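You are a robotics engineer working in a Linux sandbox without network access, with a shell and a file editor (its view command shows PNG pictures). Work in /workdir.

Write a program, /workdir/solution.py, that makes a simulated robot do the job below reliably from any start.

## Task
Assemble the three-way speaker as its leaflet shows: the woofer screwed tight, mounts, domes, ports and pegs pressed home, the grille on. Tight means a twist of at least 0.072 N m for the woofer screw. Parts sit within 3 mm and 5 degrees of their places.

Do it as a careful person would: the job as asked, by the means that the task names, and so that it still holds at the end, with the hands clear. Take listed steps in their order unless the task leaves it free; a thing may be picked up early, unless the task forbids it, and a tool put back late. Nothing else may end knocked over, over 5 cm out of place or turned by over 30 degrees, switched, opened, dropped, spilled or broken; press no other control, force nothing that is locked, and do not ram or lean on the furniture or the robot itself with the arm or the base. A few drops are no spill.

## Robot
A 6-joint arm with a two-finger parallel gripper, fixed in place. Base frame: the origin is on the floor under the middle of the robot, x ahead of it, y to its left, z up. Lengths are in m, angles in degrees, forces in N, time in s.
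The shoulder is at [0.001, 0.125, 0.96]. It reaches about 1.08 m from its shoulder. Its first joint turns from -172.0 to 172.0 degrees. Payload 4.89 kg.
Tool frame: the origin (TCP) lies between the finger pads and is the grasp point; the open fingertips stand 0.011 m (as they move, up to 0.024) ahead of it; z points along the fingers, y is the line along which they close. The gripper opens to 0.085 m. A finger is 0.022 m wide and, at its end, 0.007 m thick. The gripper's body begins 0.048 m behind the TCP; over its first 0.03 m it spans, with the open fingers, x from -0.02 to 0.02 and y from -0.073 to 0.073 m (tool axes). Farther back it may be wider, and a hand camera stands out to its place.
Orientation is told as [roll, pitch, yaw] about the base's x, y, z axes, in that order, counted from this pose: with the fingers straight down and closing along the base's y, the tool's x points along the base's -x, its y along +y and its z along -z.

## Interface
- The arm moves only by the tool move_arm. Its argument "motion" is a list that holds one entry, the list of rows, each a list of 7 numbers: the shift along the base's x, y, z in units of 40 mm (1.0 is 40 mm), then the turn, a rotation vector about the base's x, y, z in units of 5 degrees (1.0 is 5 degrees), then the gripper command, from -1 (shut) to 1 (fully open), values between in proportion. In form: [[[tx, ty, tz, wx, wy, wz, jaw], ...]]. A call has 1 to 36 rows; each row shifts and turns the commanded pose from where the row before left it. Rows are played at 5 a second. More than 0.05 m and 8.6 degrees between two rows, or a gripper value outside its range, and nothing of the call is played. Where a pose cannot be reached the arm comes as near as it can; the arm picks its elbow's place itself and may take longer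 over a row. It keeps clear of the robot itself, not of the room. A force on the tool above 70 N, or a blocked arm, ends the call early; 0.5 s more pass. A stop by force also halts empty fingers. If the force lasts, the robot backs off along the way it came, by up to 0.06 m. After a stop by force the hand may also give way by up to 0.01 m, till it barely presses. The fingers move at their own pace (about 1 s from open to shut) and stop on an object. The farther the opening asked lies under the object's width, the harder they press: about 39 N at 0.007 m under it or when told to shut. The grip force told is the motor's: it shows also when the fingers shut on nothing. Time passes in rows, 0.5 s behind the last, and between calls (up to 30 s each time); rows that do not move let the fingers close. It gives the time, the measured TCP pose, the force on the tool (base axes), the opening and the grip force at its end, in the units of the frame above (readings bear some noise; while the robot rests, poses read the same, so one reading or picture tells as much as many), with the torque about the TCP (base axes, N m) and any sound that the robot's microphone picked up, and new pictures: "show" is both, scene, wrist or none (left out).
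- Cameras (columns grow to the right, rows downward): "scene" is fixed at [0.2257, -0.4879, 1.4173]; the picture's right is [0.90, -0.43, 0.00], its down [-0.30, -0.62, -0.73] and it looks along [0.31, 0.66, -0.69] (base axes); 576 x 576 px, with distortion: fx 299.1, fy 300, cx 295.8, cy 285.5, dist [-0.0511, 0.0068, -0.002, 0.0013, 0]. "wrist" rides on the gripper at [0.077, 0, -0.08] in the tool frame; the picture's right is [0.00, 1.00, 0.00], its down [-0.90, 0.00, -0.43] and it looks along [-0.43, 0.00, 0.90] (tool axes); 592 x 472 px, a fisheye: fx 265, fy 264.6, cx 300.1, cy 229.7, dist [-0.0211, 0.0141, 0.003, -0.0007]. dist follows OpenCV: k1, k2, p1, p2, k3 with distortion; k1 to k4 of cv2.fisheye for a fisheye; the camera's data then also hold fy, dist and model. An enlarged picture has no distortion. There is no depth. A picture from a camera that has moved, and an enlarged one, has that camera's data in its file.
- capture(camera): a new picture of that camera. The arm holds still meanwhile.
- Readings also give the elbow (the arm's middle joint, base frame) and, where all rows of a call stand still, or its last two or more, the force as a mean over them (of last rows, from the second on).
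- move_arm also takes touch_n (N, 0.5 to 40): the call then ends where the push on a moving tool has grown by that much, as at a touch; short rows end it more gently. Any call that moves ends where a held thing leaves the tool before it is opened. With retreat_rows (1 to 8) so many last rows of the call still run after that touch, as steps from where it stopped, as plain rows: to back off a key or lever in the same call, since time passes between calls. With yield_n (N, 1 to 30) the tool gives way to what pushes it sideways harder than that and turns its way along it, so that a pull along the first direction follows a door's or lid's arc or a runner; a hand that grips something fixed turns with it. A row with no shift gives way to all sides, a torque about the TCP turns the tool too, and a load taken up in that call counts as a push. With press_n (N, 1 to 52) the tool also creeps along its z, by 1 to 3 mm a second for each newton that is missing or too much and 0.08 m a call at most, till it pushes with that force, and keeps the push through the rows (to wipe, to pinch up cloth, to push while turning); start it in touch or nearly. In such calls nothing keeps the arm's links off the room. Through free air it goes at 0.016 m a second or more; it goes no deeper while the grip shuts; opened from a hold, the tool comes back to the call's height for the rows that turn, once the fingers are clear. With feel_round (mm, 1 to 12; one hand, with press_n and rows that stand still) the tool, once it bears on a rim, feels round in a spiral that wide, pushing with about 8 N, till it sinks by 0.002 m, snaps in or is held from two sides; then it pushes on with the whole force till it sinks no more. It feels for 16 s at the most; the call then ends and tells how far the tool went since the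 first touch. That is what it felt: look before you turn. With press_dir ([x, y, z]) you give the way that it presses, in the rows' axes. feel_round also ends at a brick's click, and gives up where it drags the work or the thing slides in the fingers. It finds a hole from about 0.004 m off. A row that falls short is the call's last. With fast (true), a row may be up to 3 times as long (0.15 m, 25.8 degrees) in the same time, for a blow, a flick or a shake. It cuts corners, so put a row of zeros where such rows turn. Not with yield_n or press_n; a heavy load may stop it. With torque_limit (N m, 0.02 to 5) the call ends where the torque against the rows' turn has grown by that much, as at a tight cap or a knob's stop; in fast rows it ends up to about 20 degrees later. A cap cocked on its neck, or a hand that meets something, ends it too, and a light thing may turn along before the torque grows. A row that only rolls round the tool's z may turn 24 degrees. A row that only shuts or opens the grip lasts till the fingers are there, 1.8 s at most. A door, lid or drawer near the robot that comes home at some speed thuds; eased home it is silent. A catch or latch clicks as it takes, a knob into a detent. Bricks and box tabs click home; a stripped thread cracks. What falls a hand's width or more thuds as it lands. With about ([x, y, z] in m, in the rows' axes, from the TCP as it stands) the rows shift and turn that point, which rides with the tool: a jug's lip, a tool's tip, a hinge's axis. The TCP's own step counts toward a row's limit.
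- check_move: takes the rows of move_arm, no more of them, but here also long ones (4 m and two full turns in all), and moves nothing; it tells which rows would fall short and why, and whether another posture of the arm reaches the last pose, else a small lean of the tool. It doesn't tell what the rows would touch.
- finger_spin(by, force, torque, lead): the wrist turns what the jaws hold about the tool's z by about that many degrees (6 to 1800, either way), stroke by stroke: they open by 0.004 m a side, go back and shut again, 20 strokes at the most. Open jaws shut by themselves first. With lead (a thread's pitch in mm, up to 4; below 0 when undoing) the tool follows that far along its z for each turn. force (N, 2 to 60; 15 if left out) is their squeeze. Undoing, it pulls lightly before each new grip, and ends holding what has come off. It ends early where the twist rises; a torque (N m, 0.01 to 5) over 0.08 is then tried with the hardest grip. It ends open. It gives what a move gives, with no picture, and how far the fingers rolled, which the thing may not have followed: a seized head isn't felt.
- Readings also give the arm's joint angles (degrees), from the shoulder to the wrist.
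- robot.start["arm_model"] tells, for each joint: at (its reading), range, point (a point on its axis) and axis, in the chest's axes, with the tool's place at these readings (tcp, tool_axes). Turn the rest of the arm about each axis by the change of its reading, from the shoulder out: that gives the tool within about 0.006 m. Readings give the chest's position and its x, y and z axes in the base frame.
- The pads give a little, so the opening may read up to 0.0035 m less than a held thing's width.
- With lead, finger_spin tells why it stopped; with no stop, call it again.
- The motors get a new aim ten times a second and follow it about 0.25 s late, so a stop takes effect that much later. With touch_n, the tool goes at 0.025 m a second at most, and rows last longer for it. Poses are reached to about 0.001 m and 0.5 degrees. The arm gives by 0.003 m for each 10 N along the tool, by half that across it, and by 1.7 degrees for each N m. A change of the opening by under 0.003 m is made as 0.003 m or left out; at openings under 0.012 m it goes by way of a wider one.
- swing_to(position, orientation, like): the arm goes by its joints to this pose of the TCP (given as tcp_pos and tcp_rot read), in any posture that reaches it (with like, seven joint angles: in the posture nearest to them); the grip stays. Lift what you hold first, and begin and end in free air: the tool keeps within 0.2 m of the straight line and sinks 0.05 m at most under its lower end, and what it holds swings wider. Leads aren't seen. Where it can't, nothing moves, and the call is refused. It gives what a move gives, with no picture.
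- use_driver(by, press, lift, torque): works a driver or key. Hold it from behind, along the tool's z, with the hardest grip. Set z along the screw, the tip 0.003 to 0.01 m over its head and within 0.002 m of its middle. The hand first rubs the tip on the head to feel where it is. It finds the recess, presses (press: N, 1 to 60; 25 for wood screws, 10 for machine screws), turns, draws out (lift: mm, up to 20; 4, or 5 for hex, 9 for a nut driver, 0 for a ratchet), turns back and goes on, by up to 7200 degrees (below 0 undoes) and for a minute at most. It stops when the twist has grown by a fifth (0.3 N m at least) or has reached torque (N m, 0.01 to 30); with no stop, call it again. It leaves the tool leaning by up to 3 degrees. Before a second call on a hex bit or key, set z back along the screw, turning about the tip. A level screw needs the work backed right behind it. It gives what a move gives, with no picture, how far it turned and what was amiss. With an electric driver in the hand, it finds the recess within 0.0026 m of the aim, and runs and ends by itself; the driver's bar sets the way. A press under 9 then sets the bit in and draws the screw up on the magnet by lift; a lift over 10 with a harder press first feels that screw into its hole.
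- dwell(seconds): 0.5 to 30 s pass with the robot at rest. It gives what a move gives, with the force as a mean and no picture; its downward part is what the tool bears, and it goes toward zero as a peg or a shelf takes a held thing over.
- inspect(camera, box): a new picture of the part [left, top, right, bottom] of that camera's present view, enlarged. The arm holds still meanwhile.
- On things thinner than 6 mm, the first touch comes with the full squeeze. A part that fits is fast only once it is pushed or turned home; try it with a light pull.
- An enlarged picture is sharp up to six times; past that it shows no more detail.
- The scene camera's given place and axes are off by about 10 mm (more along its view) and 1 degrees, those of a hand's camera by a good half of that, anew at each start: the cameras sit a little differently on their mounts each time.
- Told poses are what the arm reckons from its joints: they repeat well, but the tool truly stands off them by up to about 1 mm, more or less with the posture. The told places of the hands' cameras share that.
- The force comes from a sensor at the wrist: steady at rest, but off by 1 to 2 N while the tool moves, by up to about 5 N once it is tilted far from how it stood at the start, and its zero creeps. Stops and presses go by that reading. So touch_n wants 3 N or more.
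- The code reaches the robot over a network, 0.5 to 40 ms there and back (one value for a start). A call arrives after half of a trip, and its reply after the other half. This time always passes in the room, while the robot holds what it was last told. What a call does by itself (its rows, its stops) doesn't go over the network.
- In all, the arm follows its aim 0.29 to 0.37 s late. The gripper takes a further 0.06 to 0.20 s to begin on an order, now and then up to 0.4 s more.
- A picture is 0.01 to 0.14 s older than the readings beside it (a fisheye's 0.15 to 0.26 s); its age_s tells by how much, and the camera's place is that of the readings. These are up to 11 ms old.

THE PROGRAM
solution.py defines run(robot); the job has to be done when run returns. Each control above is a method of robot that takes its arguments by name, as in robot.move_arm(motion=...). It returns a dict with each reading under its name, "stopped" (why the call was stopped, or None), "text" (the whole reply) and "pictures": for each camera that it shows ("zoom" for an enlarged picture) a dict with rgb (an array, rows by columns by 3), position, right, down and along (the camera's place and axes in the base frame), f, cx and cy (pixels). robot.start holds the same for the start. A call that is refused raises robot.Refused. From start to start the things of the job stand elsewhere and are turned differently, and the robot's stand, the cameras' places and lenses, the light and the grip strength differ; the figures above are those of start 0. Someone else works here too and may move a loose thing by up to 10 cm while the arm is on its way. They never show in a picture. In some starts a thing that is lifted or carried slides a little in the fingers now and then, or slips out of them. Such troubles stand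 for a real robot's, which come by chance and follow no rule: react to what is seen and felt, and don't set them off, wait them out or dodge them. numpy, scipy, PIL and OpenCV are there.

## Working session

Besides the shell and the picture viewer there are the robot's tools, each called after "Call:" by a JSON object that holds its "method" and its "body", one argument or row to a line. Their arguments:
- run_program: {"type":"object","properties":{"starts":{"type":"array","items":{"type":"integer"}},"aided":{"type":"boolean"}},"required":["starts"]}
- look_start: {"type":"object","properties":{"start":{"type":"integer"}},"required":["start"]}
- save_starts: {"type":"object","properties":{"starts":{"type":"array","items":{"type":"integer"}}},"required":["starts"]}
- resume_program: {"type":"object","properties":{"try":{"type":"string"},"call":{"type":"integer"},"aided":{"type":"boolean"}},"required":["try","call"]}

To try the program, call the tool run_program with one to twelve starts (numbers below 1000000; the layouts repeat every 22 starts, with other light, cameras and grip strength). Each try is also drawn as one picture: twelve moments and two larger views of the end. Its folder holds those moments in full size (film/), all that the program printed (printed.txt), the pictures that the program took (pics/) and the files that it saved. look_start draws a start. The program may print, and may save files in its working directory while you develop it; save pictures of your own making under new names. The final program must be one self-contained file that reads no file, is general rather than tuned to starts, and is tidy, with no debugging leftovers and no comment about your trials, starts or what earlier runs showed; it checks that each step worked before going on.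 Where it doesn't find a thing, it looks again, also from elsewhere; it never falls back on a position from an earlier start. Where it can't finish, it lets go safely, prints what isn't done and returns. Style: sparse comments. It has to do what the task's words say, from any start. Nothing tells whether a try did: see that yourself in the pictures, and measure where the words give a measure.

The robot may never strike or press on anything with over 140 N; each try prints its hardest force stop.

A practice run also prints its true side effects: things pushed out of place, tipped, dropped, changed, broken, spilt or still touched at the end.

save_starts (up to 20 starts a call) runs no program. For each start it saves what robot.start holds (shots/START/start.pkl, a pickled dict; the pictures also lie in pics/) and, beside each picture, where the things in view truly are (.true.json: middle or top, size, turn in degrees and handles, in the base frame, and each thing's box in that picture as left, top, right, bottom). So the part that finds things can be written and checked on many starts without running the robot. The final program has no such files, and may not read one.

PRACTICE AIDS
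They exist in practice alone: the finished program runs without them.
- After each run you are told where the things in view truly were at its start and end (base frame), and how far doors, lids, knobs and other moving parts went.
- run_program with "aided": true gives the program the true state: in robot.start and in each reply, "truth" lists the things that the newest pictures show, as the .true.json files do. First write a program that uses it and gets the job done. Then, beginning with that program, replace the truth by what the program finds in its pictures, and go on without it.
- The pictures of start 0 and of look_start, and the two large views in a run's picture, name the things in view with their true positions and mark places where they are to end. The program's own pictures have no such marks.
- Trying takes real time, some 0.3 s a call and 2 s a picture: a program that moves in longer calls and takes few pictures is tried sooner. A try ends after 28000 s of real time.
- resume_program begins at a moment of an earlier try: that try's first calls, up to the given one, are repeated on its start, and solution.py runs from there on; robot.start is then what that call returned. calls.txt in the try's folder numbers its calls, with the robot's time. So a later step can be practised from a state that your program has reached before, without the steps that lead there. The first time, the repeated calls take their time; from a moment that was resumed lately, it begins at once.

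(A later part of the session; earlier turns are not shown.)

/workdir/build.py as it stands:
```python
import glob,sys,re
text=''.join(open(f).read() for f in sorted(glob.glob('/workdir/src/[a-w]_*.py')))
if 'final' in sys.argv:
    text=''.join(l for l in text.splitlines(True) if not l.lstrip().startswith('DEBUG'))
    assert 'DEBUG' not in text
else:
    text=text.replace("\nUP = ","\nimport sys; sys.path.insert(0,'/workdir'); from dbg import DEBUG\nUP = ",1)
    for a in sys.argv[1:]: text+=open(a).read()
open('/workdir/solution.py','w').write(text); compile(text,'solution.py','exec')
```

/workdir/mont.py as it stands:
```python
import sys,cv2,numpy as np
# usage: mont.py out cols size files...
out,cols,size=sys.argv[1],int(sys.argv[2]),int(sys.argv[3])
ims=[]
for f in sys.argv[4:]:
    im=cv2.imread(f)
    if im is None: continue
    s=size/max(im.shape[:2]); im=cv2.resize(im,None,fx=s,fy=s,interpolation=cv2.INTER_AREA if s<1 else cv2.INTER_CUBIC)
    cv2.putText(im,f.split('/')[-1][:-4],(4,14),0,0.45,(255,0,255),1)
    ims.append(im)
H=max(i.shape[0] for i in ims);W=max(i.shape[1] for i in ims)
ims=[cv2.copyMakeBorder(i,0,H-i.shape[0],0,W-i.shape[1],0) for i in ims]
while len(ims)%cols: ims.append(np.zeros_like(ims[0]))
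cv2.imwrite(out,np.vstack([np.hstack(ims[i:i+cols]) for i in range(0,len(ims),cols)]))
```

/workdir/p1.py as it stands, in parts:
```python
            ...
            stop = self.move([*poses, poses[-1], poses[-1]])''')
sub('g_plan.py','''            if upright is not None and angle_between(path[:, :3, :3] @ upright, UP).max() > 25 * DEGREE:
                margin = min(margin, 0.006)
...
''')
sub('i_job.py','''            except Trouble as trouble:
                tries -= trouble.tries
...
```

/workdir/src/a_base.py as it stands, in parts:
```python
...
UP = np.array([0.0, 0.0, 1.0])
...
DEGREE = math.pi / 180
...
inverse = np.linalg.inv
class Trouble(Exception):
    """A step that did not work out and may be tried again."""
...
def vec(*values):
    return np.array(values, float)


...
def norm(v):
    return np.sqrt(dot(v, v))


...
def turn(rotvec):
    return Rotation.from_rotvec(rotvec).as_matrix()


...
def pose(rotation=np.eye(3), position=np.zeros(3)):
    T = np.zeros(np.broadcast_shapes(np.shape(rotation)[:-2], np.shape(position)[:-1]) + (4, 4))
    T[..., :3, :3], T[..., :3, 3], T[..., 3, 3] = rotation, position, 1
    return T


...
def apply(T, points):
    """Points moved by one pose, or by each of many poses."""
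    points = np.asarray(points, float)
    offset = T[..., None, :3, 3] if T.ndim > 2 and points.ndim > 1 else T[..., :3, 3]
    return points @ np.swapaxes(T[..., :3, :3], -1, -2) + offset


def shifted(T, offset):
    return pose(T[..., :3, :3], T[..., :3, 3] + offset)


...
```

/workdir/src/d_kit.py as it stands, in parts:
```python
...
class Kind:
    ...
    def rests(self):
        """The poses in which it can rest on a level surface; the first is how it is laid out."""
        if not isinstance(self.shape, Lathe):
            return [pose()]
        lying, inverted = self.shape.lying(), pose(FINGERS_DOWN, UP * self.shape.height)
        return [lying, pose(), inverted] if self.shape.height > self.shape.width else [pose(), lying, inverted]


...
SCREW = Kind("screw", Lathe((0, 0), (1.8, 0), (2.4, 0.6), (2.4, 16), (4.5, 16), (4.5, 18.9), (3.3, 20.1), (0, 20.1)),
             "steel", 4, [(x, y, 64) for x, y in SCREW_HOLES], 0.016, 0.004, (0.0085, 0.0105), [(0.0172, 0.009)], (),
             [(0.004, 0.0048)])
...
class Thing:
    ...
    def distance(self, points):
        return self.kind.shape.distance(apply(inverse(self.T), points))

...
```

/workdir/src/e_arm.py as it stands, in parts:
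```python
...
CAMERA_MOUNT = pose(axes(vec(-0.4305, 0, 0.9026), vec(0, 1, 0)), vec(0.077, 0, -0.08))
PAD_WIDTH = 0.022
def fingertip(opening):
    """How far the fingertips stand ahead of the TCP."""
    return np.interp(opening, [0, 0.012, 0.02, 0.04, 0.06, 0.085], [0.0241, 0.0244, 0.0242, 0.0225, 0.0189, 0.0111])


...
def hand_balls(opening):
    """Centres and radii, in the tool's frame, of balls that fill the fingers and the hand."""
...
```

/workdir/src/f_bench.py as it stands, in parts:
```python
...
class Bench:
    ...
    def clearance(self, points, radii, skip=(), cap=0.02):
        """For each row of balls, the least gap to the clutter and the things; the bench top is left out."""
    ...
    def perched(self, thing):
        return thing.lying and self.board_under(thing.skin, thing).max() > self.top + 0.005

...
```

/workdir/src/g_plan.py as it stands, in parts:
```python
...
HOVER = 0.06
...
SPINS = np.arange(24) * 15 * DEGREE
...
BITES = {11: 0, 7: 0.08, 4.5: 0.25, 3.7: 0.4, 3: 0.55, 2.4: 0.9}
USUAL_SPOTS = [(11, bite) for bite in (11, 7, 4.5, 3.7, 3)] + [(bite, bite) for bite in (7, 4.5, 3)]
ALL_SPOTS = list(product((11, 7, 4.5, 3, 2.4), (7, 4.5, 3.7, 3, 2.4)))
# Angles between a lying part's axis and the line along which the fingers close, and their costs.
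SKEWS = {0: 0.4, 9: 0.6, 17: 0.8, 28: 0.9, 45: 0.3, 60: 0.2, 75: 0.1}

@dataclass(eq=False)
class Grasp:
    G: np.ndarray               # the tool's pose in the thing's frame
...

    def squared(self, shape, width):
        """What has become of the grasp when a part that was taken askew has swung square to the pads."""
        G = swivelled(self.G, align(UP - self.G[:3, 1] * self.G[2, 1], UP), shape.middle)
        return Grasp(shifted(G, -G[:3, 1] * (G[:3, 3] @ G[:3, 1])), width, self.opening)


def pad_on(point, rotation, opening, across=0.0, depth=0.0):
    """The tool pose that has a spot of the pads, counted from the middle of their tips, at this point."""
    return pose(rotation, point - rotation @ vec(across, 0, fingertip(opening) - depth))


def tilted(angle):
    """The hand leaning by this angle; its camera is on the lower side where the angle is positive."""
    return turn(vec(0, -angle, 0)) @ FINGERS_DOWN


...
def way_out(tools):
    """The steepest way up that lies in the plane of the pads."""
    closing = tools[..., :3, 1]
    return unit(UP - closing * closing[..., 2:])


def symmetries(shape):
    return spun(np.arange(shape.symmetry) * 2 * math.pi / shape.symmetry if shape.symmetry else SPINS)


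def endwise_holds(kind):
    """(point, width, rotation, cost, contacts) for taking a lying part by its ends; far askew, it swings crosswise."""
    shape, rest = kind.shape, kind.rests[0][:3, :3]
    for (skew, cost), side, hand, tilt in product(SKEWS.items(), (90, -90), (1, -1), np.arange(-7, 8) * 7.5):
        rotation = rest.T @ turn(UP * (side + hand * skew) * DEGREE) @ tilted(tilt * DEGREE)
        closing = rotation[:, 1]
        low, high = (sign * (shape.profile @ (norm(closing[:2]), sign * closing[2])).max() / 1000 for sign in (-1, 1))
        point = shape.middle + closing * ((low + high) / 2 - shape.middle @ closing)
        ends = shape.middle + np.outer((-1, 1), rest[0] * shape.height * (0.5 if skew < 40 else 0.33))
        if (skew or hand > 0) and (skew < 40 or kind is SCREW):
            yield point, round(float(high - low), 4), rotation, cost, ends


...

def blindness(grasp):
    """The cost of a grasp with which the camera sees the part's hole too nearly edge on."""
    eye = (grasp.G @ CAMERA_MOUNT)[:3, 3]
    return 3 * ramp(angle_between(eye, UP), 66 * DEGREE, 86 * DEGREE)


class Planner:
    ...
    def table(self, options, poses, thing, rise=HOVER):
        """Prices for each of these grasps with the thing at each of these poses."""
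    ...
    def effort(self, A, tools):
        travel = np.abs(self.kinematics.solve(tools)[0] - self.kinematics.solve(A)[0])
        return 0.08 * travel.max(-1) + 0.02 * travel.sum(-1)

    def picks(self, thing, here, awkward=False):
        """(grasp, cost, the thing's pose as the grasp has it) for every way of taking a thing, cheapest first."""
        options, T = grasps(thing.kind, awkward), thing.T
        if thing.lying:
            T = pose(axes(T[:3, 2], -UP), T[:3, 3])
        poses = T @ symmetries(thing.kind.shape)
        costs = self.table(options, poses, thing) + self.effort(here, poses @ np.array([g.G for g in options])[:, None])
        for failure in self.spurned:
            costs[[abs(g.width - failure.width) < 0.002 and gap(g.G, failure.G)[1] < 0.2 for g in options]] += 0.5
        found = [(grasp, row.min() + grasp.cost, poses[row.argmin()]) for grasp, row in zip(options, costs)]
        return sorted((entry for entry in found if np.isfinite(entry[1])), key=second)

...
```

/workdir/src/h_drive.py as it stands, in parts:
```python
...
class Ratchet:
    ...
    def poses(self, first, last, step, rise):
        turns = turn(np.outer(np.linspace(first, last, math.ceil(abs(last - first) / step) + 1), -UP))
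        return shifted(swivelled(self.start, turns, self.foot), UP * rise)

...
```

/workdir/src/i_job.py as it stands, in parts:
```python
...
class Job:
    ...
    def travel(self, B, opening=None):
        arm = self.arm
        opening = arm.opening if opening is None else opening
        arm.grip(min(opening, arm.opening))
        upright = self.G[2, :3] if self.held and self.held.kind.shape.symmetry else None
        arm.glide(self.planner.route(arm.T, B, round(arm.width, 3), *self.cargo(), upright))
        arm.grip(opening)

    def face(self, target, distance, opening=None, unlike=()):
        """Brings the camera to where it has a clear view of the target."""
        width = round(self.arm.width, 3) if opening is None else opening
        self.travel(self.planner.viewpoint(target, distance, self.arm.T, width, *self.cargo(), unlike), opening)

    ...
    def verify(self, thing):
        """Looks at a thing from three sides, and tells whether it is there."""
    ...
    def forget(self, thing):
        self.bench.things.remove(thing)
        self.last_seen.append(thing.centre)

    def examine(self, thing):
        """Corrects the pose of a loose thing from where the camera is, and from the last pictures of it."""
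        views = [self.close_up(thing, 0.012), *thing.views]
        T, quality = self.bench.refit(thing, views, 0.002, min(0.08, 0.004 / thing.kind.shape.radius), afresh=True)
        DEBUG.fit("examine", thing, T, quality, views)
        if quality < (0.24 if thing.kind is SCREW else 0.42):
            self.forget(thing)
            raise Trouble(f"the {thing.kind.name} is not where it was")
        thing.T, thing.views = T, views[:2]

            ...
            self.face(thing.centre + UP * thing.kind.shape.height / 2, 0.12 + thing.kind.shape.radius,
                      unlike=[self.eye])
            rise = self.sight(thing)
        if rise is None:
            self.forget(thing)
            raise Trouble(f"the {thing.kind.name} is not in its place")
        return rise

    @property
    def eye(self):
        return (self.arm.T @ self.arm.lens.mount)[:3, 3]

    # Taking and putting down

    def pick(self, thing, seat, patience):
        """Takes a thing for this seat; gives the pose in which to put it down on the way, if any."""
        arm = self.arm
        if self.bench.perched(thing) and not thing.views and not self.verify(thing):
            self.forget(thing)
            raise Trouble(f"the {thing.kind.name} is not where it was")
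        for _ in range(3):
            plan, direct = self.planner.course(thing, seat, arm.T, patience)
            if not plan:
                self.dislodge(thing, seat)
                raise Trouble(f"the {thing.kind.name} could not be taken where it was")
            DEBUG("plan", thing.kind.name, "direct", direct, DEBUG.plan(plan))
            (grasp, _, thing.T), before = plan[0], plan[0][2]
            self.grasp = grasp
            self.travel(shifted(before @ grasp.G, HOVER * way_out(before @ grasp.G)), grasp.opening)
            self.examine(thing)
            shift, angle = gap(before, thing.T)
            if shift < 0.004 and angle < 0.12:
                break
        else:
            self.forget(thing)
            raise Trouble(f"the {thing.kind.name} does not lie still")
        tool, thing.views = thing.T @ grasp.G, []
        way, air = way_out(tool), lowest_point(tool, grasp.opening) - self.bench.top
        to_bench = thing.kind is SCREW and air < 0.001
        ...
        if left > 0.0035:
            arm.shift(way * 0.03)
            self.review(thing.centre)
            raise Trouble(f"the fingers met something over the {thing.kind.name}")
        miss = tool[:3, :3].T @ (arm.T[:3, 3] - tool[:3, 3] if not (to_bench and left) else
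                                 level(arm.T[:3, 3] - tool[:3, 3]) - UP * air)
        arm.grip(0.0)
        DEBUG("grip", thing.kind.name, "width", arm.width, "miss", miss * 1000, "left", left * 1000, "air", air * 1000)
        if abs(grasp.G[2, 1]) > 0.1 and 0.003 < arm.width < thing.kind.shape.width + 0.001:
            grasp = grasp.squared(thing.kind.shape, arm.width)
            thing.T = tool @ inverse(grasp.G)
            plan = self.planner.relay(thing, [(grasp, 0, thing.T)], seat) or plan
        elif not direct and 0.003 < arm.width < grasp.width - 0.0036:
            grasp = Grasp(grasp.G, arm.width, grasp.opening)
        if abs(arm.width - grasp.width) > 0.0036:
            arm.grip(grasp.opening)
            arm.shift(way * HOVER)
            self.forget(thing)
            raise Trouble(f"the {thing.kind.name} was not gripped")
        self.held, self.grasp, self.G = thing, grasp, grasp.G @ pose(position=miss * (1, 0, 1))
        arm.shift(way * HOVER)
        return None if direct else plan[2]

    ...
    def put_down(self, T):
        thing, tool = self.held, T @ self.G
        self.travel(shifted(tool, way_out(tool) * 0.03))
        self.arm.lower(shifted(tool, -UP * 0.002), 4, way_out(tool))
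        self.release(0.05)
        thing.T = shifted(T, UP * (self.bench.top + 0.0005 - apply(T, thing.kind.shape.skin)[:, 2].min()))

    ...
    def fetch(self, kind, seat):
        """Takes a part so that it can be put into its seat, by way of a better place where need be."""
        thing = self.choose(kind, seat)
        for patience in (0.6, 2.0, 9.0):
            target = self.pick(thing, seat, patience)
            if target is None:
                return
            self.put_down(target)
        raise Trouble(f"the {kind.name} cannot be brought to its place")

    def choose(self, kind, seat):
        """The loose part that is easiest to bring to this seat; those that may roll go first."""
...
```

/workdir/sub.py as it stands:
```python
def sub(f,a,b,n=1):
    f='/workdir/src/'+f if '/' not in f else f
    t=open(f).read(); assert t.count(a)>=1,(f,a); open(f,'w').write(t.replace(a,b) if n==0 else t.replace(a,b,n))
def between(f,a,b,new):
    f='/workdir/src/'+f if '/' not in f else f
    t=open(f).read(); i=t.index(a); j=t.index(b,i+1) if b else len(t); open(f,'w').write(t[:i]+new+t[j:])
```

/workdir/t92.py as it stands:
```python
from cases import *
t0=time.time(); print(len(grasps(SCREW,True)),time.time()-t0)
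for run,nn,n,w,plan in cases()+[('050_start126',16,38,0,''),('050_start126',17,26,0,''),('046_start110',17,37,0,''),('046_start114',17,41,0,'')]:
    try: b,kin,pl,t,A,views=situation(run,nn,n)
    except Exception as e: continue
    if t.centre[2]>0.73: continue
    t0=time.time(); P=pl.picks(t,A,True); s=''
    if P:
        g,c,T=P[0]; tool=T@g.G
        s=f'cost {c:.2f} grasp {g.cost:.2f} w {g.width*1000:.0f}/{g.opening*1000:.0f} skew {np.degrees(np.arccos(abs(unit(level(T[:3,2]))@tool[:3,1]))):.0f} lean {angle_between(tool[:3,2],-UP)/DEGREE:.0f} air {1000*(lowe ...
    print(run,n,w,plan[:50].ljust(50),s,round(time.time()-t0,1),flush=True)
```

View /workdir/v/m.jpg

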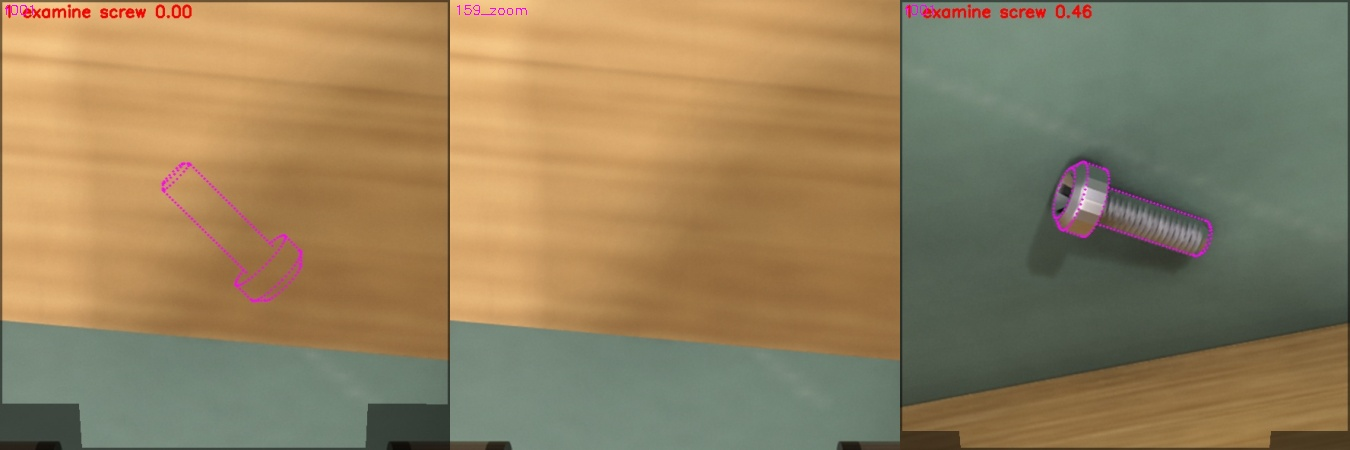

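```bash
cd /workdir; cat > _ed.py <<'EOF'
from sub import *
sub('g_plan.py','''    def picks(self, thing, here, awkward=False):''','''    def obscured(self, thing, tools):
        """Whether something stands between a thing and the camera while the hand hovers over these tool poses."""
        eyes = (hovering(tools) @ CAMERA_MOUNT)[..., None, :3, 3]
        return self.bench.clearance(thing.centre + (eyes - thing.centre) * np.linspace(0.1, 0.8, 8)[:, None],
                                    0.0, [thing], cap=0.001) < 0

    def picks(self, thing, here, awkward=False):''')
sub('g_plan.py','''        costs = self.table(options, poses, thing) + self.effort(here, poses @ np.array([g.G for g in options])[:, None])
''','''        tools, costs = poses @ np.array([g.G for g in options])[:, None], self.table(options, poses, thing)
        fit = np.isfinite(costs)
        costs[fit] += self.effort(here, tools[fit]) + 0.7 * self.obscured(thing, tools[fit]) if fit.any() else 0
''')
sub('g_plan.py','fit = np.isfinite(costs)\n        costs[fit] += self.effort(here, tools[fit]) + 0.7 * self.obscured(thing, tools[fit]) if fit.any() else 0',
 'ok = np.isfinite(costs)\n        if ok.any():\n            costs[ok] += self.effort(here, tools[ok]) + 0.7 * self.obscured(thing, tools[ok])')
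sub('g_plan.py','''def symmetries(shape):''','''def hovering(tools):
    return shifted(tools, HOVER * way_out(tools))


def symmetries(shape):''')
sub('i_job.py','''            self.travel(shifted(before @ grasp.G, HOVER * way_out(before @ grasp.G)), grasp.opening)
            self.examine(thing)
''','''            if self.planner.obscured(thing, before @ grasp.G):
                self.face(thing.centre, 0.2)
                self.examine(thing)
            self.travel(hovering(thing.T @ grasp.G), grasp.opening)
            self.examine(thing)
''')
EOF
python3 _ed.py; export OMP_NUM_THREADS=1 OPENBLAS_NUM_THREADS=1; cat src/c_vision.py | sed -n 95,236p
```

```text
    def slope(self, blur):
        """Derivatives along the columns and rows of brightness and two colour differences."""
        rgb = cv2.GaussianBlur(self.rgb.astype(np.float32), (0, 0), blur)
        light = rgb.mean(2)
        scale = 260 / (light + 40)
        tones = np.dstack([130 * np.log(light + 40), (rgb[..., 0] - rgb[..., 1]) * scale,
                           (rgb[..., 2] - rgb[..., 1]) * scale * 0.6])
        return [(cv2.Scharr(tones, -1, *order, scale=blur) / 2).astype(np.int16) for order in ((1, 0), (0, 1))]


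class Edges:
    """The picture's edges along the normals of a model's outline."""

    def __init__(self, view, shape, T, reach, occluders=()):
        points, tangents = shape.outline(apply(inverse(T), view.eye))
        points, tangents = apply(T, points), tangents @ T[:3, :3].T
        keep = view.sees(points)
        for other in occluders:
            keep[keep] = other.unhidden(points[keep], view.eye)
        self.view, self.points = view, points[keep]
        self.uv = view.project(self.points)
        self.normals = unit(view.project(self.points + 1e-4 * tangents[keep]) - self.uv)[:, ::-1] * vec(1, -1)
        self.step = 0.5 if reach < 12 else 1.0
        half = int(reach / self.step) + 2
        self.offsets = np.arange(-half, half + 1) * self.step
        spots = self.uv[:, None] + self.offsets[:, None] * self.normals[:, None]
        dx, dy = (lookup(d, spots) / 16 for d in view.slope(0.8 if reach < 12 else 1.2))
        nx, ny = self.normals[:, 0, None, None], self.normals[:, 1, None, None]
        self.strength = norm(dx * nx + dy * ny)
        peak = self.strength >= ndimage.maximum_filter1d(self.strength, 5, axis=1)
        peak[:, [0, -1]] = False
        clean = np.maximum(self.strength - norm(dy * nx - dx * ny) - 1, 0) * peak * lookup(view.clear, spots)
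        within = int(max(1.5, 0.0008 / view.pixel_size(T[:3, 3])) / self.step)
        shadow = ndimage.minimum_filter1d(lookup(view.colour("mat"), spots), 2 * within + 1, axis=1) / 255
        self.weight = clean / (clean + 4) * (1 - 0.85 * shadow)

    def rates(self, twists, pivot):
        """Pixels along the normals for a unit of each twist."""
        moves = twists[:, None, :3] + np.cross(twists[:, None, 3:], self.points - pivot)
        return dot(self.view.project(self.points + 1e-3 * moves) - self.uv, self.normals).T * 1e3

    def agreement(self, shifts, width):
        table = ndimage.gaussian_filter1d(self.weight, width / self.step, axis=1, mode="constant")
        table = np.minimum(table * 2.5 * width / self.step,
                           ndimage.maximum_filter1d(self.weight, int(4 * width / self.step) | 1, axis=1))
        table[:, [0, -1]] = 0
        index = np.clip((shifts - self.offsets[0]) / self.step + 0.5, 0, len(self.offsets) - 1).astype(int)
        return np.take_along_axis(table, index, 1).sum(0)

    def nearest(self, width):
        """For each outline point, the offset of the likeliest edge and its weight."""
        score = self.weight * np.exp(-0.5 * (self.offsets / width) ** 2)
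        best, rows = score[:, 1:-1].argmax(1) + 1, np.arange(len(score))
        a, b, c = (self.strength[rows, best + k] for k in (-1, 0, 1))
        fraction = np.clip(0.5 * (a - c) / np.minimum(a - 2 * b + c, -1e-6), -0.5, 0.5)
        return self.offsets[best] + fraction * self.step, self.weight[rows, best]


def freedoms(slides=(), turns=()):
    """Twists, each scaled to its expected size: slides in metres, turns in radians."""
    return np.array([np.r_[s, 0, 0, 0] for s in slides] + [np.r_[0, 0, 0, t] for t in turns], float)


def on_plane(slide, spin, rise, turns=()):
    return freedoms(np.diag([slide, slide, rise]), [UP * spin, *turns])


def twisted(T, twist, pivot):
    return shifted(swivelled(T, turn(twist[3:]), pivot), twist[:3])


def fit(shape, T, views, twists, occluders=(), pivot=None):
    """The pose near T at which the shape's outline lies on the pictures' edges, and the share that does."""
    pivot = apply(T, shape.middle) if pivot is None else pivot
    extent = norm(norm(twists[:, :3]) + shape.radius * norm(twists[:, 3:]))
    pixel = min((view.pixel_size(pivot) for view in views), default=1.0)
    random = np.random.default_rng(0)
    state = np.zeros(len(twists))

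    def survey(reach):
        now = twisted(T, state @ twists, pivot)
        found = [Edges(view, shape, now, reach, occluders) for view in views]
        found = [edges for edges in found if len(edges.points)]
        return found, [edges.rates(twists, pivot + state @ twists[:, :3]) for edges in found]

    spread = 1.0
    while spread * extent / pixel > 1.2:
        found, rates = survey(min(2.5 * spread * extent / pixel + 2, 150))
        if not found:
            return T, 0.0
        guesses, scatter = np.zeros((1, len(twists))), spread
        for _ in range(3):
            guesses = np.repeat(guesses, 1200 // len(guesses), 0)
            guesses = guesses + scatter * random.normal(size=guesses.shape)
            width = max(0.16 * scatter * extent / pixel, 0.8)
            score = sum(edges.agreement(rate @ guesses.T, width) for edges, rate in zip(found, rates))
            score = score - 0.004 * score.max() * ((state + guesses) ** 2).sum(1)
            guesses, scatter = guesses[np.argsort(-score)[:20]], scatter * 0.4
        state += guesses[0]
        spread *= 0.2
    for width in (2.0, 1.5, 1.2, 1.0):
        found, rates = survey(4)
        if not found:
            return T, 0.0
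        offsets, weights = (np.concatenate(x) for x in zip(*(edges.nearest(width) for edges in found)))
        rate, change = np.vstack(rates), np.zeros(len(twists))
        for _ in range(4):
            trust = weights / (1 + ((offsets - rate @ change) / (0.6 * width)) ** 2)
            change = np.linalg.solve(rate.T @ (rate * trust[:, None]) + 4 * np.eye(len(twists)),
                                     rate.T @ (trust * offsets) - 4 * state)
        state += change
    hits = (weights > 0.2) & (np.abs(offsets - rate @ change) < max(1.2, 0.00025 / pixel))
    return twisted(T, state @ twists, pivot), hits.sum() / max(len(hits), 40)


def calibrate(views, shape, T, doubt, height=None):
    """Corrects the views' lens from a level shape that they show from several sides; gives the shape's pose."""
    matches, lens = [], views[0].lens
    for view in views:
        if view.sees(apply(T, shape.curves[0])).mean() > 0.35:
            seen, quality = fit(shape, T, [view], freedoms(np.eye(3) * doubt, np.eye(3) * 0.012))
            if quality > 0.55:
                edges = Edges(view, shape, seen, 4)
                offsets, weights = edges.nearest(1.0)
                matches.append((view, apply(inverse(seen), edges.points), edges.uv + offsets[:, None] * edges.normals,
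                                edges.normals * (weights * (np.abs(offsets) < 1.5))[:, None]))
    if len(matches) < 6:
        raise Trouble("the cabinet was not seen from enough sides")

    def unpack(x):
        return Lens(lens.tint, pose(turn(x[3:6]), x[:3]), 1 + x[6]), twisted(T, np.r_[x[7:10], 0, 0, x[10]], T[:3, 3])

    def errors(x):
        guess, place = unpack(x)
        return np.concatenate([dot(view.project(apply(place, points), guess) - uv, normals)
                               for view, points, uv, normals in matches]
                              + [x[3:7] * 100, [] if height is None else np.full(400, (place[2, 3] - height) * 1000)])

    rough = least_squares(errors, np.zeros(11), x_scale=0.001).x
    best, T = unpack(least_squares(errors, rough, x_scale=0.001, loss="soft_l1", f_scale=0.3).x)
    lens.correction, lens.gain = best.correction, best.gain
    return T
```

```bash
cd /workdir; python3 resume.py 050_start126 17 : e6.py
```

```text
['127 234.8 s move_arm', '128 234.8 s inspect', '129 234.8 s inspect'] 234.8
```

Call:
{"method": "resume_program", "body": {
  "try": "050_start126",
  "call": 129
}}

```text
start 126: the program ran to its end; ended at 641 s after 224 calls; force stops 0; side effects: none; picture: runs/053_start126/film.png
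truly, at the start (base frame, m): three-way cabinet middle [0.495, -0.566, 0.758], turned -135.0 degrees; square woofer middle [0.411, -0.795, 0.753], turned 27.0 degrees; slatted grille middle [0.804, -0.41, 0.725], turned -158.0 degrees; woofer screw middle [0.277, -0.61, 0.723], turned -143.0 degrees; woofer screw middle [0.325, -0.639, 0.723], turned 171.0 degrees; woofer screw middle [0.336, -0.857, 0.723], turned -66.0 degrees; midrange mount middle [0.647, -0.613, 0.74], turned -106.0 degrees; dome midrange middle [0.285, -0.744, 0.739], turned 6.0 degrees; tweeter mount middle [0.438, -0.389, 0.735], turned -33.0 degrees; dome tweeter middle [0.061, -0.698, 0.734], turned 117.0 degrees; bass port middle [0.305, -0.487, 0.736], turned 71.0 degrees; bass port middle [0.387, -0.506, 0.736], turned -126.0 degrees; grille peg middle [0.732, -0.496, 0.736], turned 14.0 degrees; grille peg middle [0.736, -0.4, 0.736], turned -163.0 degrees; grille peg middle [0.836, -0.364, 0.727], turned 107.0 degrees; grille peg middle [0.467, -0.28, 0.727], turned -17.0 degrees
truly, at the end (base frame, m): three-way cabinet middle [0.494, -0.566, 0.758], turned -135.0 degrees; square woofer middle [0.538, -0.522, 0.785], turned 45.0 degrees; slatted grille middle [0.804, -0.41, 0.725], turned -158.0 degrees; woofer screw middle [0.654, -0.304, 0.723], turned 52.0 degrees; midrange mount middle [0.647, -0.613, 0.74], turned -106.0 degrees; dome midrange middle [0.285, -0.744, 0.739], turned 6.0 degrees; tweeter mount middle [0.393, -0.351, 0.735], turned -31.0 degrees; dome tweeter middle [0.061, -0.698, 0.734], turned 117.0 degrees; bass port middle [0.305, -0.487, 0.736], turned 71.0 degrees; bass port middle [0.387, -0.506, 0.736], turned -126.0 degrees; grille peg middle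 [0.732, -0.496, 0.736], turned 14.0 degrees; grille peg middle [0.736, -0.4, 0.736], turned -163.0 degrees; grille peg middle [0.836, -0.364, 0.727], turned 107.0 degrees; grille peg middle [0.467, -0.28, 0.727], turned -17.0 degrees; peg block middle [0.573, -0.247, 0.73], turned -135.0 degrees; black terminal nut middle [0.849, -0.099, 0.73], turned -135.0 degrees
```

```bash
cd /workdir; grep -v "   move" runs/053_start126/log.txt | cut -c1-200; python3 mont.py v/m.jpg 6 250 $(ls -tr runs/053_start126/h*.jpg)
```

```text
 235.9     6 plan screw direct False cost 1.48/3.51 grasp 0.78 w 18/29 lean 0>0 r 0.61>0.66 z 722.6
 247.2    15    #1 examine screw q 0.45 d [-0.29  1.87  0.  ] rot [ 0.   -0.   -0.46]
 253.0    20 grip screw width 0.0087 miss [ 0.72 -0.16  0.76] left 1.322 air 0.7573
 267.0    36    #2 examine screw q 0.38 d [-3.64 -1.38  0.  ] rot [ 0.   -0.    1.95]
 267.0    36 TRIAL opt (180, 45, -37.5, -6.5, 3, 20.0, [[-6.5, -3.0], [-15.7, -7.6]]) air 0.1258
 289.2    59    #3 examine screw q 0.44 d [0.55 3.97 0.  ] rot [  0.    -0.   -35.14]
 289.2    59 TRIAL 45 37.5 w 20 -> 0.0096 0.0096 left 1.418 moved [0.55 3.97 0.  ] turned 9.773 off pred 34.8
 289.2    59 TRIAL opt (180, 60, -37.5, -6.5, 3, 36.0, [[-6.5, -3.0], [-13.3, -5.8]]) air 1.205
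 312.0    78    #4 examine screw q 0.43 d [-1.52  5.06  0.  ] rot [ -0.     0.   -35.09]
 312.0    78 TRIAL 60 37.5 w 20 -> 0.0096 0.0096 left 0 moved [-1.52  5.06  0.  ] turned 24.67 off pred 34.76
 312.0    78 TRIAL opt (180, 45, -45, -6.5, 3, 20.0, [[-6.5, -3.0], [-15.0, -8.7]]) air -0.06877
 334.1    96    #5 examine screw q 0.38 d [-1.43  2.74  0.  ] rot [ -0.     0.   -37.26]
 334.1    96 TRIAL 45 45 w 20 -> 0.0096 0.0096 left 0 moved [-1.43  2.74  0.  ] turned 7.67 off pred 36.9
 334.1    96 TRIAL opt (180, 60, -45, -8, 4.5, 28.0, [[-8.0, -4.5], [-14.4, -8.1]]) air 0.4121
 356.6   116    #6 examine screw q 0.21 d [-4.25  5.57  0.  ] rot [ 0.   -0.    2.07]
 363.9   130    #7 anyhow screw q 0.55 d [0. 0. 0.] rot [0. 0. 0.] axis [-0.82 -0.55  0.14] at [-286.19  -90.73    3.42] evidence 0.47825706 mat 1
 363.9   131 verify True
 363.9   131 TRIAL 60 45 w 20 -> 0.0041 0.0041 left 0 moved [ 0.25  3.28 -0.49] turned 26.82 off pred 86.08
 363.9   131 TRIAL opt (180, 45, 30, 6.5, 3, 28.0, [[6.5, -3.0], [-1.3, 3.8]]) air 0.5069
 396.1   154    #8 examine screw q 0.15 d [-0.6  -2.47  0.  ] rot [ -0.   -0.  179.5]
 405.5   170    #9 anyhow screw q 0.48 d [0. 0. 0.] rot [0. 0. 0.] axis [-0.97  0.21  0.14] at [-287.46  -88.15    3.42] evidence 0.46222225 mat 1
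 405.5   170 verify True
 405.5   170 TRIAL 45 30 w 20 -> 0.0087 0.0041 left 0 moved [ 2.73 -0.93  0.  ] turned 45.71 off pred 90.09
 405.5   170 TRIAL opt (0, -60, -30, -6.5, 3, 28.0, [[-6.5, -3.0], [-1.3, 2.3]]) air 0.5069
 436.7   192    #10 examine screw q 0.25 d [-3.15  1.2   0.  ] rot [  0.     0.   171.76]
 436.7   192 TRIAL 60 30 w 20 -> 0.0041 0.0041 left 1.27 moved [-3.15  1.2   0.  ] turned 110.2 off pred 162.4
 436.7   192 TRIAL opt (180, 30, -45, -8, 3.7, 20.0, [[-8.0, -3.7], [-18.1, -11.0]]) air 0.008589
 458.7   211    #11 examine screw q 0.06 d [ 2.82 -5.46  0.  ] rot [ 0.    0.   -0.02]
 466.0   225    #12 anyhow screw q 0.6 d [0. 0. 0.] rot [0. 0. 0.] axis [-0.74 -0.65  0.14] at [-288.25  -72.67    3.42] evidence 0.48222223 mat 1
 466.0   225 verify True
 466.0   225 TRIAL 30 45 w 20 -> 0.0043 0.0041 left 0 moved [ 14.67 -11.57  -0.  ] turned 57.72 off pred 87.29
 466.0   225 TRIAL opt (180, 60, 37.5, 8, 3.7, 28.0, [[8.0, -3.7], [3.5, 2.2]]) air 0.5348
 496.7   248    #13 examine screw q 0.17 d [ 1.22 -2.89  0.  ] rot [   0.     -0.   -178.73]
 504.1   263    #14 anyhow screw q 0.65 d [0. 0. 0.] rot [0. 0. 0.] axis [-0.97 -0.19  0.14] at [-291.93  -75.97    3.42] evidence 0.4856209 mat 1
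 504.1   263 verify True
 504.1   263 TRIAL 60 37.5 w 20 -> 0.0041 0.0041 left 0 moved [ 0.26  4.93 -0.  ] turned 29.69 off pred 88.91
 504.1   263 TRIAL opt (180, 45, -37.5, -8, 3.7, 20.0, [[-8.0, -3.7], [-17.2, -8.3]]) air -0.004706
 533.6   283    #15 examine screw q 0.42 d [1.37 1.72 0.  ] rot [ -0.     0.   -36.97]
 533.6   283 TRIAL 45 37.5 w 20 -> 0.0096 0.0096 left 1.588 moved [1.37 1.72 0.  ] turned 7.952 off pred 36.62
 533.6   284 TRIAL opt (180, 70, -37.5, -8, 3.7, 36.0, [[-8.0, -3.7], [-13.1, -5.1]]) air 1.074
 556.1   301    #16 examine screw q 0.15 d [-6.21 -4.21  0.  ] rot [  -0.      0.   -176.46]
 563.7   314    #17 anyhow screw q 0.57 d [0. 0. 0.] rot [0. 0. 0.] axis [-0.99  0.    0.14] at [-297.8   -77.99    3.42] evidence 0.4254031 mat 0.9955
 563.7   314 verify True
 563.7   314 TRIAL 70 37.5 w 20 -> 0.0041 0.0041 left 0.5875 moved [1.35 3.86 0.  ] turned 19.24 off pred 88.38
 563.7   314 TRIAL opt (180, 60, -45, -8, 3.7, 28.0, [[-8.0, -3.7], [-14.4, -7.3]]) air 0.4894
 593.5   331    #18 examine screw q 0.18 d [-1.92 -3.88  0.  ] rot [   0.    -0.  -165.2]
 600.8   344    #19 anyhow screw q 0.51 d [0. 0. 0.] rot [0. 0. 0.] axis [-0.87  0.47  0.14] at [-300.86  -76.54    3.42] evidence 0.43834424 mat 1
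 600.8   344 verify True
 600.8   344 TRIAL 60 45 w 20 -> 0.0041 0.0041 left 1.28 moved [3.19 1.14 0.  ] turned 28.06 off pred 87.3
 600.8   344 TRIAL opt (0, -70, 45, 8, 3.7, 36.0, [[8.0, -3.7], [12.8, -5.7]]) air 0.9703
 632.6   365    #20 examine screw q 0.19 d [-2.71  3.12  0.  ] rot [ -0.    -0.   174.95]
 641.0   379    #21 anyhow screw q 0.5 d [0. 0. 0.] rot [0. 0. 0.] axis [-0.99  0.1   0.14] at [-298.77  -72.65    3.42] evidence 0.46723312 mat 1
 641.0   379 verify True
 641.0   379 TRIAL 70 45 w 20 -> 0.0041 0.0041 left 0.7796 moved [ 1.28 -4.22  0.  ] turned 22.46 off pred 91.57
```

View /workdir/v/m.jpg

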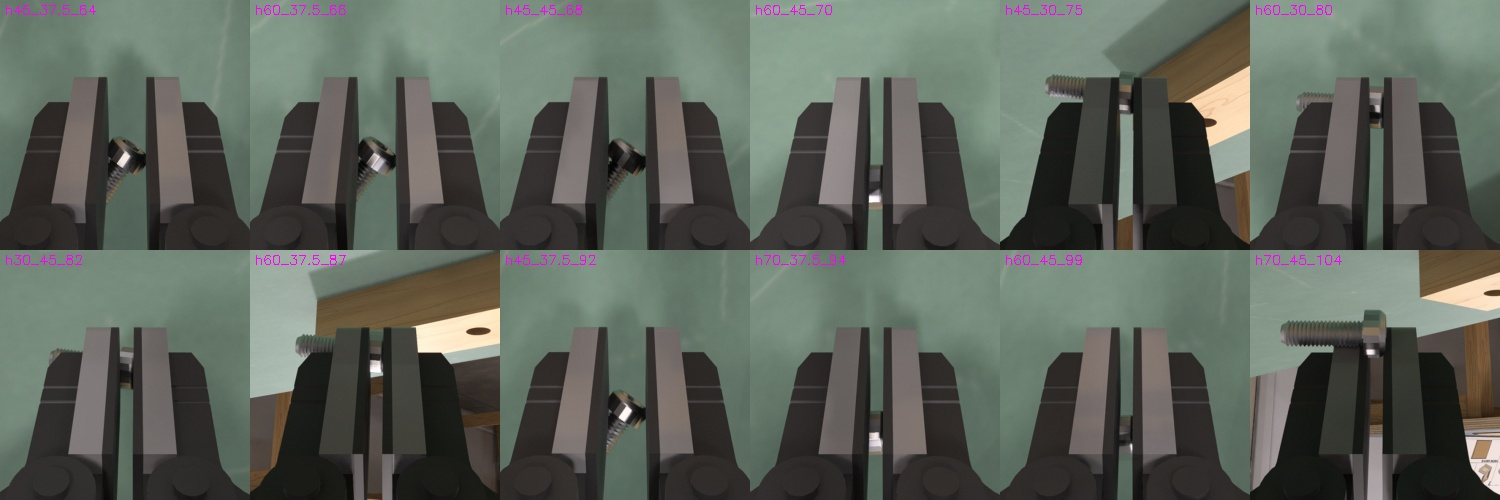

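```bash
cd /workdir; cat > _ed.py <<'EOF'
from sub import *
between('g_plan.py','# Angles between a lying','@dataclass(eq=False)\nclass Grasp','\n\n')
between('g_plan.py','    def squared(','def pad_on','''    @property
    def askew(self):
        return abs(self.G[2, 1]) > 0.1


''')
between('g_plan.py','def endwise_holds','def blindness','''def lying_hold(kind, yaw, tilt):
    """The tool's axes in a lying part's frame; at no yaw the fingers close across the part."""
    return kind.rests[0][:3, :3].T @ turn(UP * yaw * DEGREE) @ tilted(tilt * DEGREE)


def finger_room(shape, Gs, opening):
    points, radii = hand_balls(opening)
    return (shape.distance(apply(Gs, points)) - radii).min(1)


def endwise_holds(kind):
    """(point, width, rotation, cost, contacts) for taking a lying part by its ends."""
    shape = kind.shape
    for skew, side, tilt in product((0, 9, -9, 17, -17, 28, -28), (90, -90), np.arange(-7, 8) * 7.5):
        rotation = lying_hold(kind, side + skew, tilt)
        closing = rotation[:, 1]
        low, high = (sign * (shape.profile @ (norm(closing[:2]), sign * closing[2])).max() / 1000 for sign in (-1, 1))
        point = shape.middle + closing * ((low + high) / 2 - shape.middle @ closing)
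        ends = shape.middle + np.outer((-0.5, 0.5), kind.rests[0][0, :3] * shape.height)
        yield point, round(float(high - low), 4), rotation, 0.5 + 0.02 * abs(skew), ends


def skewed_grasps(spots):
    """Grasps on the head of a lying screw with the pads askew to it, so that it swings round as they close."""
    (height, width), openings = SCREW.grips[0], (0.02, 0.028, 0.036)
    for skew, side, tilt in product((25, -25, 45, -45, 60, -60, 70, -70), (0, 180), np.arange(-7, 8) * 7.5):
        Gs = pad_on(UP * height, lying_hold(SCREW, side + skew, tilt), width, spots[:, 0], spots[:, 1])
        free = np.column_stack([finger_room(SCREW.shape, Gs, opening) > 0.0012 for opening in openings])
        for k in np.flatnonzero(free.any(1)):
            yield Grasp(Gs[k], width, openings[free[k].argmax()], 0.2 + 0.003 * abs(skew) + spots[k, 2])


@cache
def grasps(kind, awkward=False):
    """Grasps that suit the fitting of a part, or awkward ones that will do to fetch it out of a corner."""
    shape, turned = kind.shape, isinstance(kind.shape, Lathe)
    tilts = np.arange(-21, 22) * 7.5 * DEGREE if turned else np.arange(-7, 8) * 6 * DEGREE
    twirls = SPINS[:6] if shape.symmetry == 4 else [0.0]
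    grips = [*kind.grips, *kind.spare_grips] if awkward else kind.grips
    holds = [(UP * height, width, turn(UP * twirl) @ tilted(tilt), 0.3 * (tilt < -0.2), [UP * height])
             for (height, width), tilt, twirl in product(grips, tilts, twirls)]
    if awkward and turned and shape.height > shape.width:
        holds += endwise_holds(kind)
    spots = np.unique([(side * (11 - edge) / 1000, depth / 1000, BITES[edge] + BITES[depth])
                       for (edge, depth), side in product(ALL_SPOTS if awkward else USUAL_SPOTS, (1, -1))], axis=0)
    found = list(skewed_grasps(spots)) if awkward and kind is SCREW else []
    for (point, width, rotation, cost, contacts), (slack, slack_cost) in product(holds, ((0.011, 0), (0.005, 0.7))):
        Gs, opening = pad_on(point, rotation, width, spots[:, 0], spots[:, 1]), round(width + slack, 4)
        x, _, z = np.moveaxis(apply(inverse(Gs), contacts), -1, 0)
        bite = np.minimum(PAD_WIDTH / 2 - np.abs(x), fingertip(width) - z).min(1)
        free = (finger_room(shape, Gs, opening) > 0.0012) & (finger_room(shape, Gs, width) > -0.0008) & (bite > 0.001)
        found += [Grasp(Gs[k], width, opening, cost + slack_cost + spots[k, 2]) for k in np.flatnonzero(free)]
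    return found


''')
sub('g_plan.py','''    return pose(rotation, point - rotation @ vec(across, 0, fingertip(opening) - depth))''',
'''    spot = np.stack(np.broadcast_arrays(across, 0.0, fingertip(opening) - depth), -1)
    return pose(rotation, point - spot @ rotation.T)''')
between('i_job.py','        if abs(grasp.G[2, 1]) > 0.1 and','        if abs(arm.width - grasp.width) > 0.0036:','''        if not direct and 0.003 < arm.width < (grasp.opening - 0.004 if grasp.askew else grasp.width - 0.0036):
            grasp = Grasp(grasp.G, arm.width, grasp.opening)
''')
sub('i_job.py','''        if self.bench.perched(thing) and not thing.views and not self.verify(thing):
            self.forget(thing)
            raise Trouble(f"the {thing.kind.name} is not where it was")
''','''        if self.bench.perched(thing) and not thing.views:
            self.ascertain(thing)
''')
sub('i_job.py','''    def examine(self, thing):''','''    def ascertain(self, thing):
        if not self.verify(thing):
            self.forget(thing)
            raise Trouble(f"the {thing.kind.name} is not where it was")

    def examine(self, thing):''')
sub('i_job.py','''            self.put_down(target)
        raise''','''            self.put_down(target)
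            if self.grasp.askew:
                self.ascertain(thing)
        raise''')
EOF
python3 _ed.py; sed -n 1,45p src/g_plan.py; python3 build.py; export OMP_NUM_THREADS=1 OPENBLAS_NUM_THREADS=1; time python3 t92.py 2>/dev/null | cut -c1-170
```

```text
# ---------------------------------------------------------------- planning

HOVER = 0.06
NUDGE = 0.035
STEEPEST = 68 * DEGREE
SPINS = np.arange(24) * 15 * DEGREE
# Spots on the pads, in mm from their side and from their tip, and the cost of so small a bite.
BITES = {11: 0, 7: 0.08, 4.5: 0.25, 3.7: 0.4, 3: 0.55, 2.4: 0.9}
USUAL_SPOTS = [(11, bite) for bite in (11, 7, 4.5, 3.7, 3)] + [(bite, bite) for bite in (7, 4.5, 3)]
ALL_SPOTS = list(product((11, 7, 4.5, 3, 2.4), (7, 4.5, 3.7, 3, 2.4)))


@dataclass(eq=False)
class Grasp:
    G: np.ndarray               # the tool's pose in the thing's frame
    width: float
    opening: float
    cost: float = 0.0

    @property
    def askew(self):
        return abs(self.G[2, 1]) > 0.1


def pad_on(point, rotation, opening, across=0.0, depth=0.0):
    """The tool pose that has a spot of the pads, counted from the middle of their tips, at this point."""
    spot = np.stack(np.broadcast_arrays(across, 0.0, fingertip(opening) - depth), -1)
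    return pose(rotation, point - spot @ rotation.T)


def tilted(angle):
    """The hand leaning by this angle; its camera is on the lower side where the angle is positive."""
    return turn(vec(0, -angle, 0)) @ FINGERS_DOWN


def lowest_point(tool, opening):
    points, radii = hand_balls(opening)
    return (apply(tool, points)[..., 2] - radii).min(-1)


def way_out(tools):
    """The steepest way up that lies in the plane of the pads."""
    closing = tools[..., :3, 1]
28184 0.7554547786712646
036_start42 24 0.0201 4.34/7.15 grasp 2.03 w 21/32 lean 45>30 r 0.87>0.7 cost 4.28 grasp 2.13 w 21/32 skew 9 lean 45 air -0.2 1.1
036_start42 25 0.0204 2.06/5.86 grasp 1.50 w 21/32 lean 22>37 r 0.79>0.8 cost 1.13 grasp 1.04 w 9/36 skew 20 lean 15 air -0.1 1.2
036_start42 35 0.0204 1.79/6.34 grasp 1.50 w 21/32 lean 15>15 r 0.79>0.7 cost 0.92 grasp 0.82 w 9/36 skew 45 lean 8 air 0.0 1.1
036_start43 27 0.0 2.39/5.88 grasp 1.85 w 21/32 lean 45>15 r 0.87>0.7 cost 1.93 grasp 1.36 w 9/36 skew 20 lean 45 air -0.1 1.2
036_start43 29 0.02 2.77/6.08 grasp 2.20 w 21/32 lean 45>15 r 0.88>0.7 cost 2.20 grasp 1.36 w 9/36 skew 20 lean 52 air -0.0 1.1
036_start43 41 0.0205 1.59/5.38 grasp 1.30 w 21/32 lean 7>7 r 0.65>0.75  cost 1.14 grasp 0.91 w 9/36 skew 20 lean 0 air 0.1 1.5
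036_start60 38 0.004 2.59/4.76 grasp 1.68 w 21/32 lean 7>45 r 0.61>0.66 cost 0.77 grasp 0.67 w 9/28 skew 45 lean 1 air -0.1 1.3
036_start60 45 0.0208 2.92/5.15 grasp 2.03 w 21/32 lean 38>10 r 0.90>0.7 cost 1.51 grasp 1.14 w 9/20 skew 45 lean 30 air -0.2 0.9
037_start30 32 0.0 2.79/5.59 grasp 2.03 w 21/32 lean 38>9 r 1.02>0.82 cost 1.86 grasp 1.14 w 9/28 skew 45 lean 30 air -0.2 0.7
037_start30 34 0.004 2.67/5.13 grasp 1.85 w 21/32 lean 37>8 r 1.03>0.82 cost 1.93 grasp 1.36 w 9/36 skew 20 lean 38 air -0.1 0.7
037_start50 37 0.0201 0.82/3.32 grasp 0.80 w 21/32 lean 0>0 r 0.69>0.61  cost 0.41 grasp 0.25 w 9/20 skew 90 lean 0 air 0.1 1.8
038_start33 30 0.0 1.30/4.39 grasp 1.03 w 21/32 lean 7>7 r 0.80>0.79  cost 0.94 grasp 0.89 w 9/36 skew 20 lean 8 air 0.0 1.2
038_start33 32 0.0207 2.43/4.71 grasp 1.89 w 21/32 lean 23>9 r 0.73>0.79 cost 1.15 grasp 1.04 w 9/36 skew 20 lean 15 air -0.1 1.3
038_start35 25 0.0201 1.33/3.75 grasp 1.03 w 21/32 lean 7>7 r 0.85>0.61  cost 0.91 grasp 0.82 w 9/28 skew 45 lean 7 air 0.0 1.0
038_start35 36 0.0204 0.82/3.60 grasp 0.80 w 21/32 lean 0>0 r 0.77>0.61  cost 0.78 grasp 0.74 w 9/36 skew 20 lean 0 air 0.1 1.5
038_start40 32 0.0208 1.80/3.93 grasp 1.53 w 21/32 lean 0>0 r 0.80>0.65  cost 1.31 grasp 0.91 w 9/36 skew 20 lean 0 air 0.1 1.2
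043_start101 25 0.0 3.06/5.62 grasp 1.82 w 20/31 lean 8>8 r 0.85>0.62  cost 2.50 grasp 1.13 w 21/32 skew 0 lean 8 air -0.2 1.1
043_start101 32 0.0204 0.97/4.54 grasp 0.80 w 21/32 lean 0>0 r 0.78>0.62  cost 0.69 grasp 0.66 w 9/36 skew 20 lean 0 air 0.1 1.4
043_start50 30 0.0041 3.17/5.51 grasp 1.89 w 21/32 lean 15>15 r 0.72>0.6 cost 2.82 grasp 1.48 w 21/32 skew 9 lean 7 air 0.1 1.1
044_start101 22 0.02 1.57/3.85 grasp 1.30 w 21/32 lean 7>7 r 0.85>0.62  cost 1.00 grasp 0.93 w 9/36 skew 30 lean 7 air 0.2 1.1
044_start101 30 0.0204 0.81/4.05 grasp 0.80 w 21/32 lean 0>0 r 0.75>0.62  cost 0.78 grasp 0.74 w 9/36 skew 20 lean 0 air 0.1 1.4
044_start24 39 0.0203 0.98/4.76 grasp 0.88 w 21/32 lean 0>0 r 0.75>0.85  cost 0.70 grasp 0.66 w 9/36 skew 20 lean 0 air 0.1 1.5
044_start33 42 0.0201 1.06/4.27 grasp 1.03 w 21/32 lean 7>7 r 0.81>0.79  cost 0.94 grasp 0.89 w 9/36 skew 20 lean 8 air 0.0 1.2
046_start110 13 0.0209 2.35/4.09 grasp 1.68 w 21/32 lean 23>8 r 0.95>0.73 cost 1.33 grasp 1.08 w 9/20 skew 65 lean 22 air 0.1 0.8
046_start111 38 0.0041 3.10/6.15 grasp 1.89 w 21/32 lean 22>9 r 0.93>0.74 cost 1.62 grasp 1.04 w 9/36 skew 20 lean 15 air -0.1 0.8
046_start113 33 0.0206 3.24/4.39 grasp 1.39 w 21/32 lean 0>0 r 0.71>0.66  cost 1.58 grasp 0.91 w 9/36 skew 20 lean 0 air 0.1 1.5
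046_start114 25 0.0205 0.92/4.04 grasp 0.80 w 21/32 lean 0>0 r 0.68>0.58  cost 0.77 grasp 0.74 w 9/36 skew 20 lean 0 air 0.1 1.5
046_start114 28 0.0205 1.10/5.02 grasp 1.03 w 21/32 lean 7>7 r 0.87>0.75  cost 0.94 grasp 0.88 w 9/36 skew 30 lean 0 air 0.1 1.3
046_start114 33 0.004 2.50/5.81 grasp 1.64 w 21/32 lean 7>8 r 0.87>0.75  cost 1.77 grasp 1.48 w 9/20 skew 45 lean 7 air -0.0 1.2
046_start118 25 0.02 2.77/4.50 grasp 1.85 w 21/32 lean 37>8 r 1.02>0.66 cost 1.87 grasp 1.14 w 9/28 skew 45 lean 30 air -0.2 0.6
050_start126 24 0.0 2.93/4.26 grasp 2.03 w 21/32 lean 38>9 r 0.90>0.66 cost 1.77 grasp 1.29 w 9/20 skew 45 lean 38 air -0.1 0.9
050_start126 30 0.0075 2.55/4.01 grasp 1.82 w 20/31 lean 8>8 r 0.61>0.66  cost 0.71 grasp 0.67 w 9/28 skew 45 lean 0 air 0.1 1.4
050_start130 22 0.0 1.78/3.70 grasp 1.55 w 21/32 lean 15>2 r 0.79>0.74 cost 0.96 grasp 0.83 w 9/20 skew 65 lean 8 air 0.2 1.2
050_start130 24 0.0199 1.74/3.90 grasp 1.50 w 21/32 lean 15>0 r 0.78>0.73 cost 1.17 grasp 0.91 w 9/20 skew 65 lean 15 air -0.1 1.0
050_start130 30 0.0204 4.30/5.06 grasp 2.03 w 21/32 lean 45>4 r 0.88>0.74 cost 4.46 grasp 2.13 w 21/32 skew 9 lean 45 air -0.2 1.0
050_start131 25 0.0039 2.75/5.20 grasp 1.85 w 21/32 lean 45>1 r 0.87>0.67 cost 1.95 grasp 1.36 w 9/36 skew 20 lean 45 air -0.1 1.1
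050_start131 33 0.0203 1.15/4.16 grasp 1.05 w 21/32 lean 0>0 r 0.65>0.67  cost 1.00 grasp 0.91 w 9/36 skew 20 lean 0 air 0.1 1.4
050_start126 38 0                                                     1.0
050_start126 26 0                                                     1.0
046_start110 37 0                                                     1.2
046_start114 41 0                                                     0.5
real	0m53.706s
user	0m49.163s
sys	0m4.506s
```

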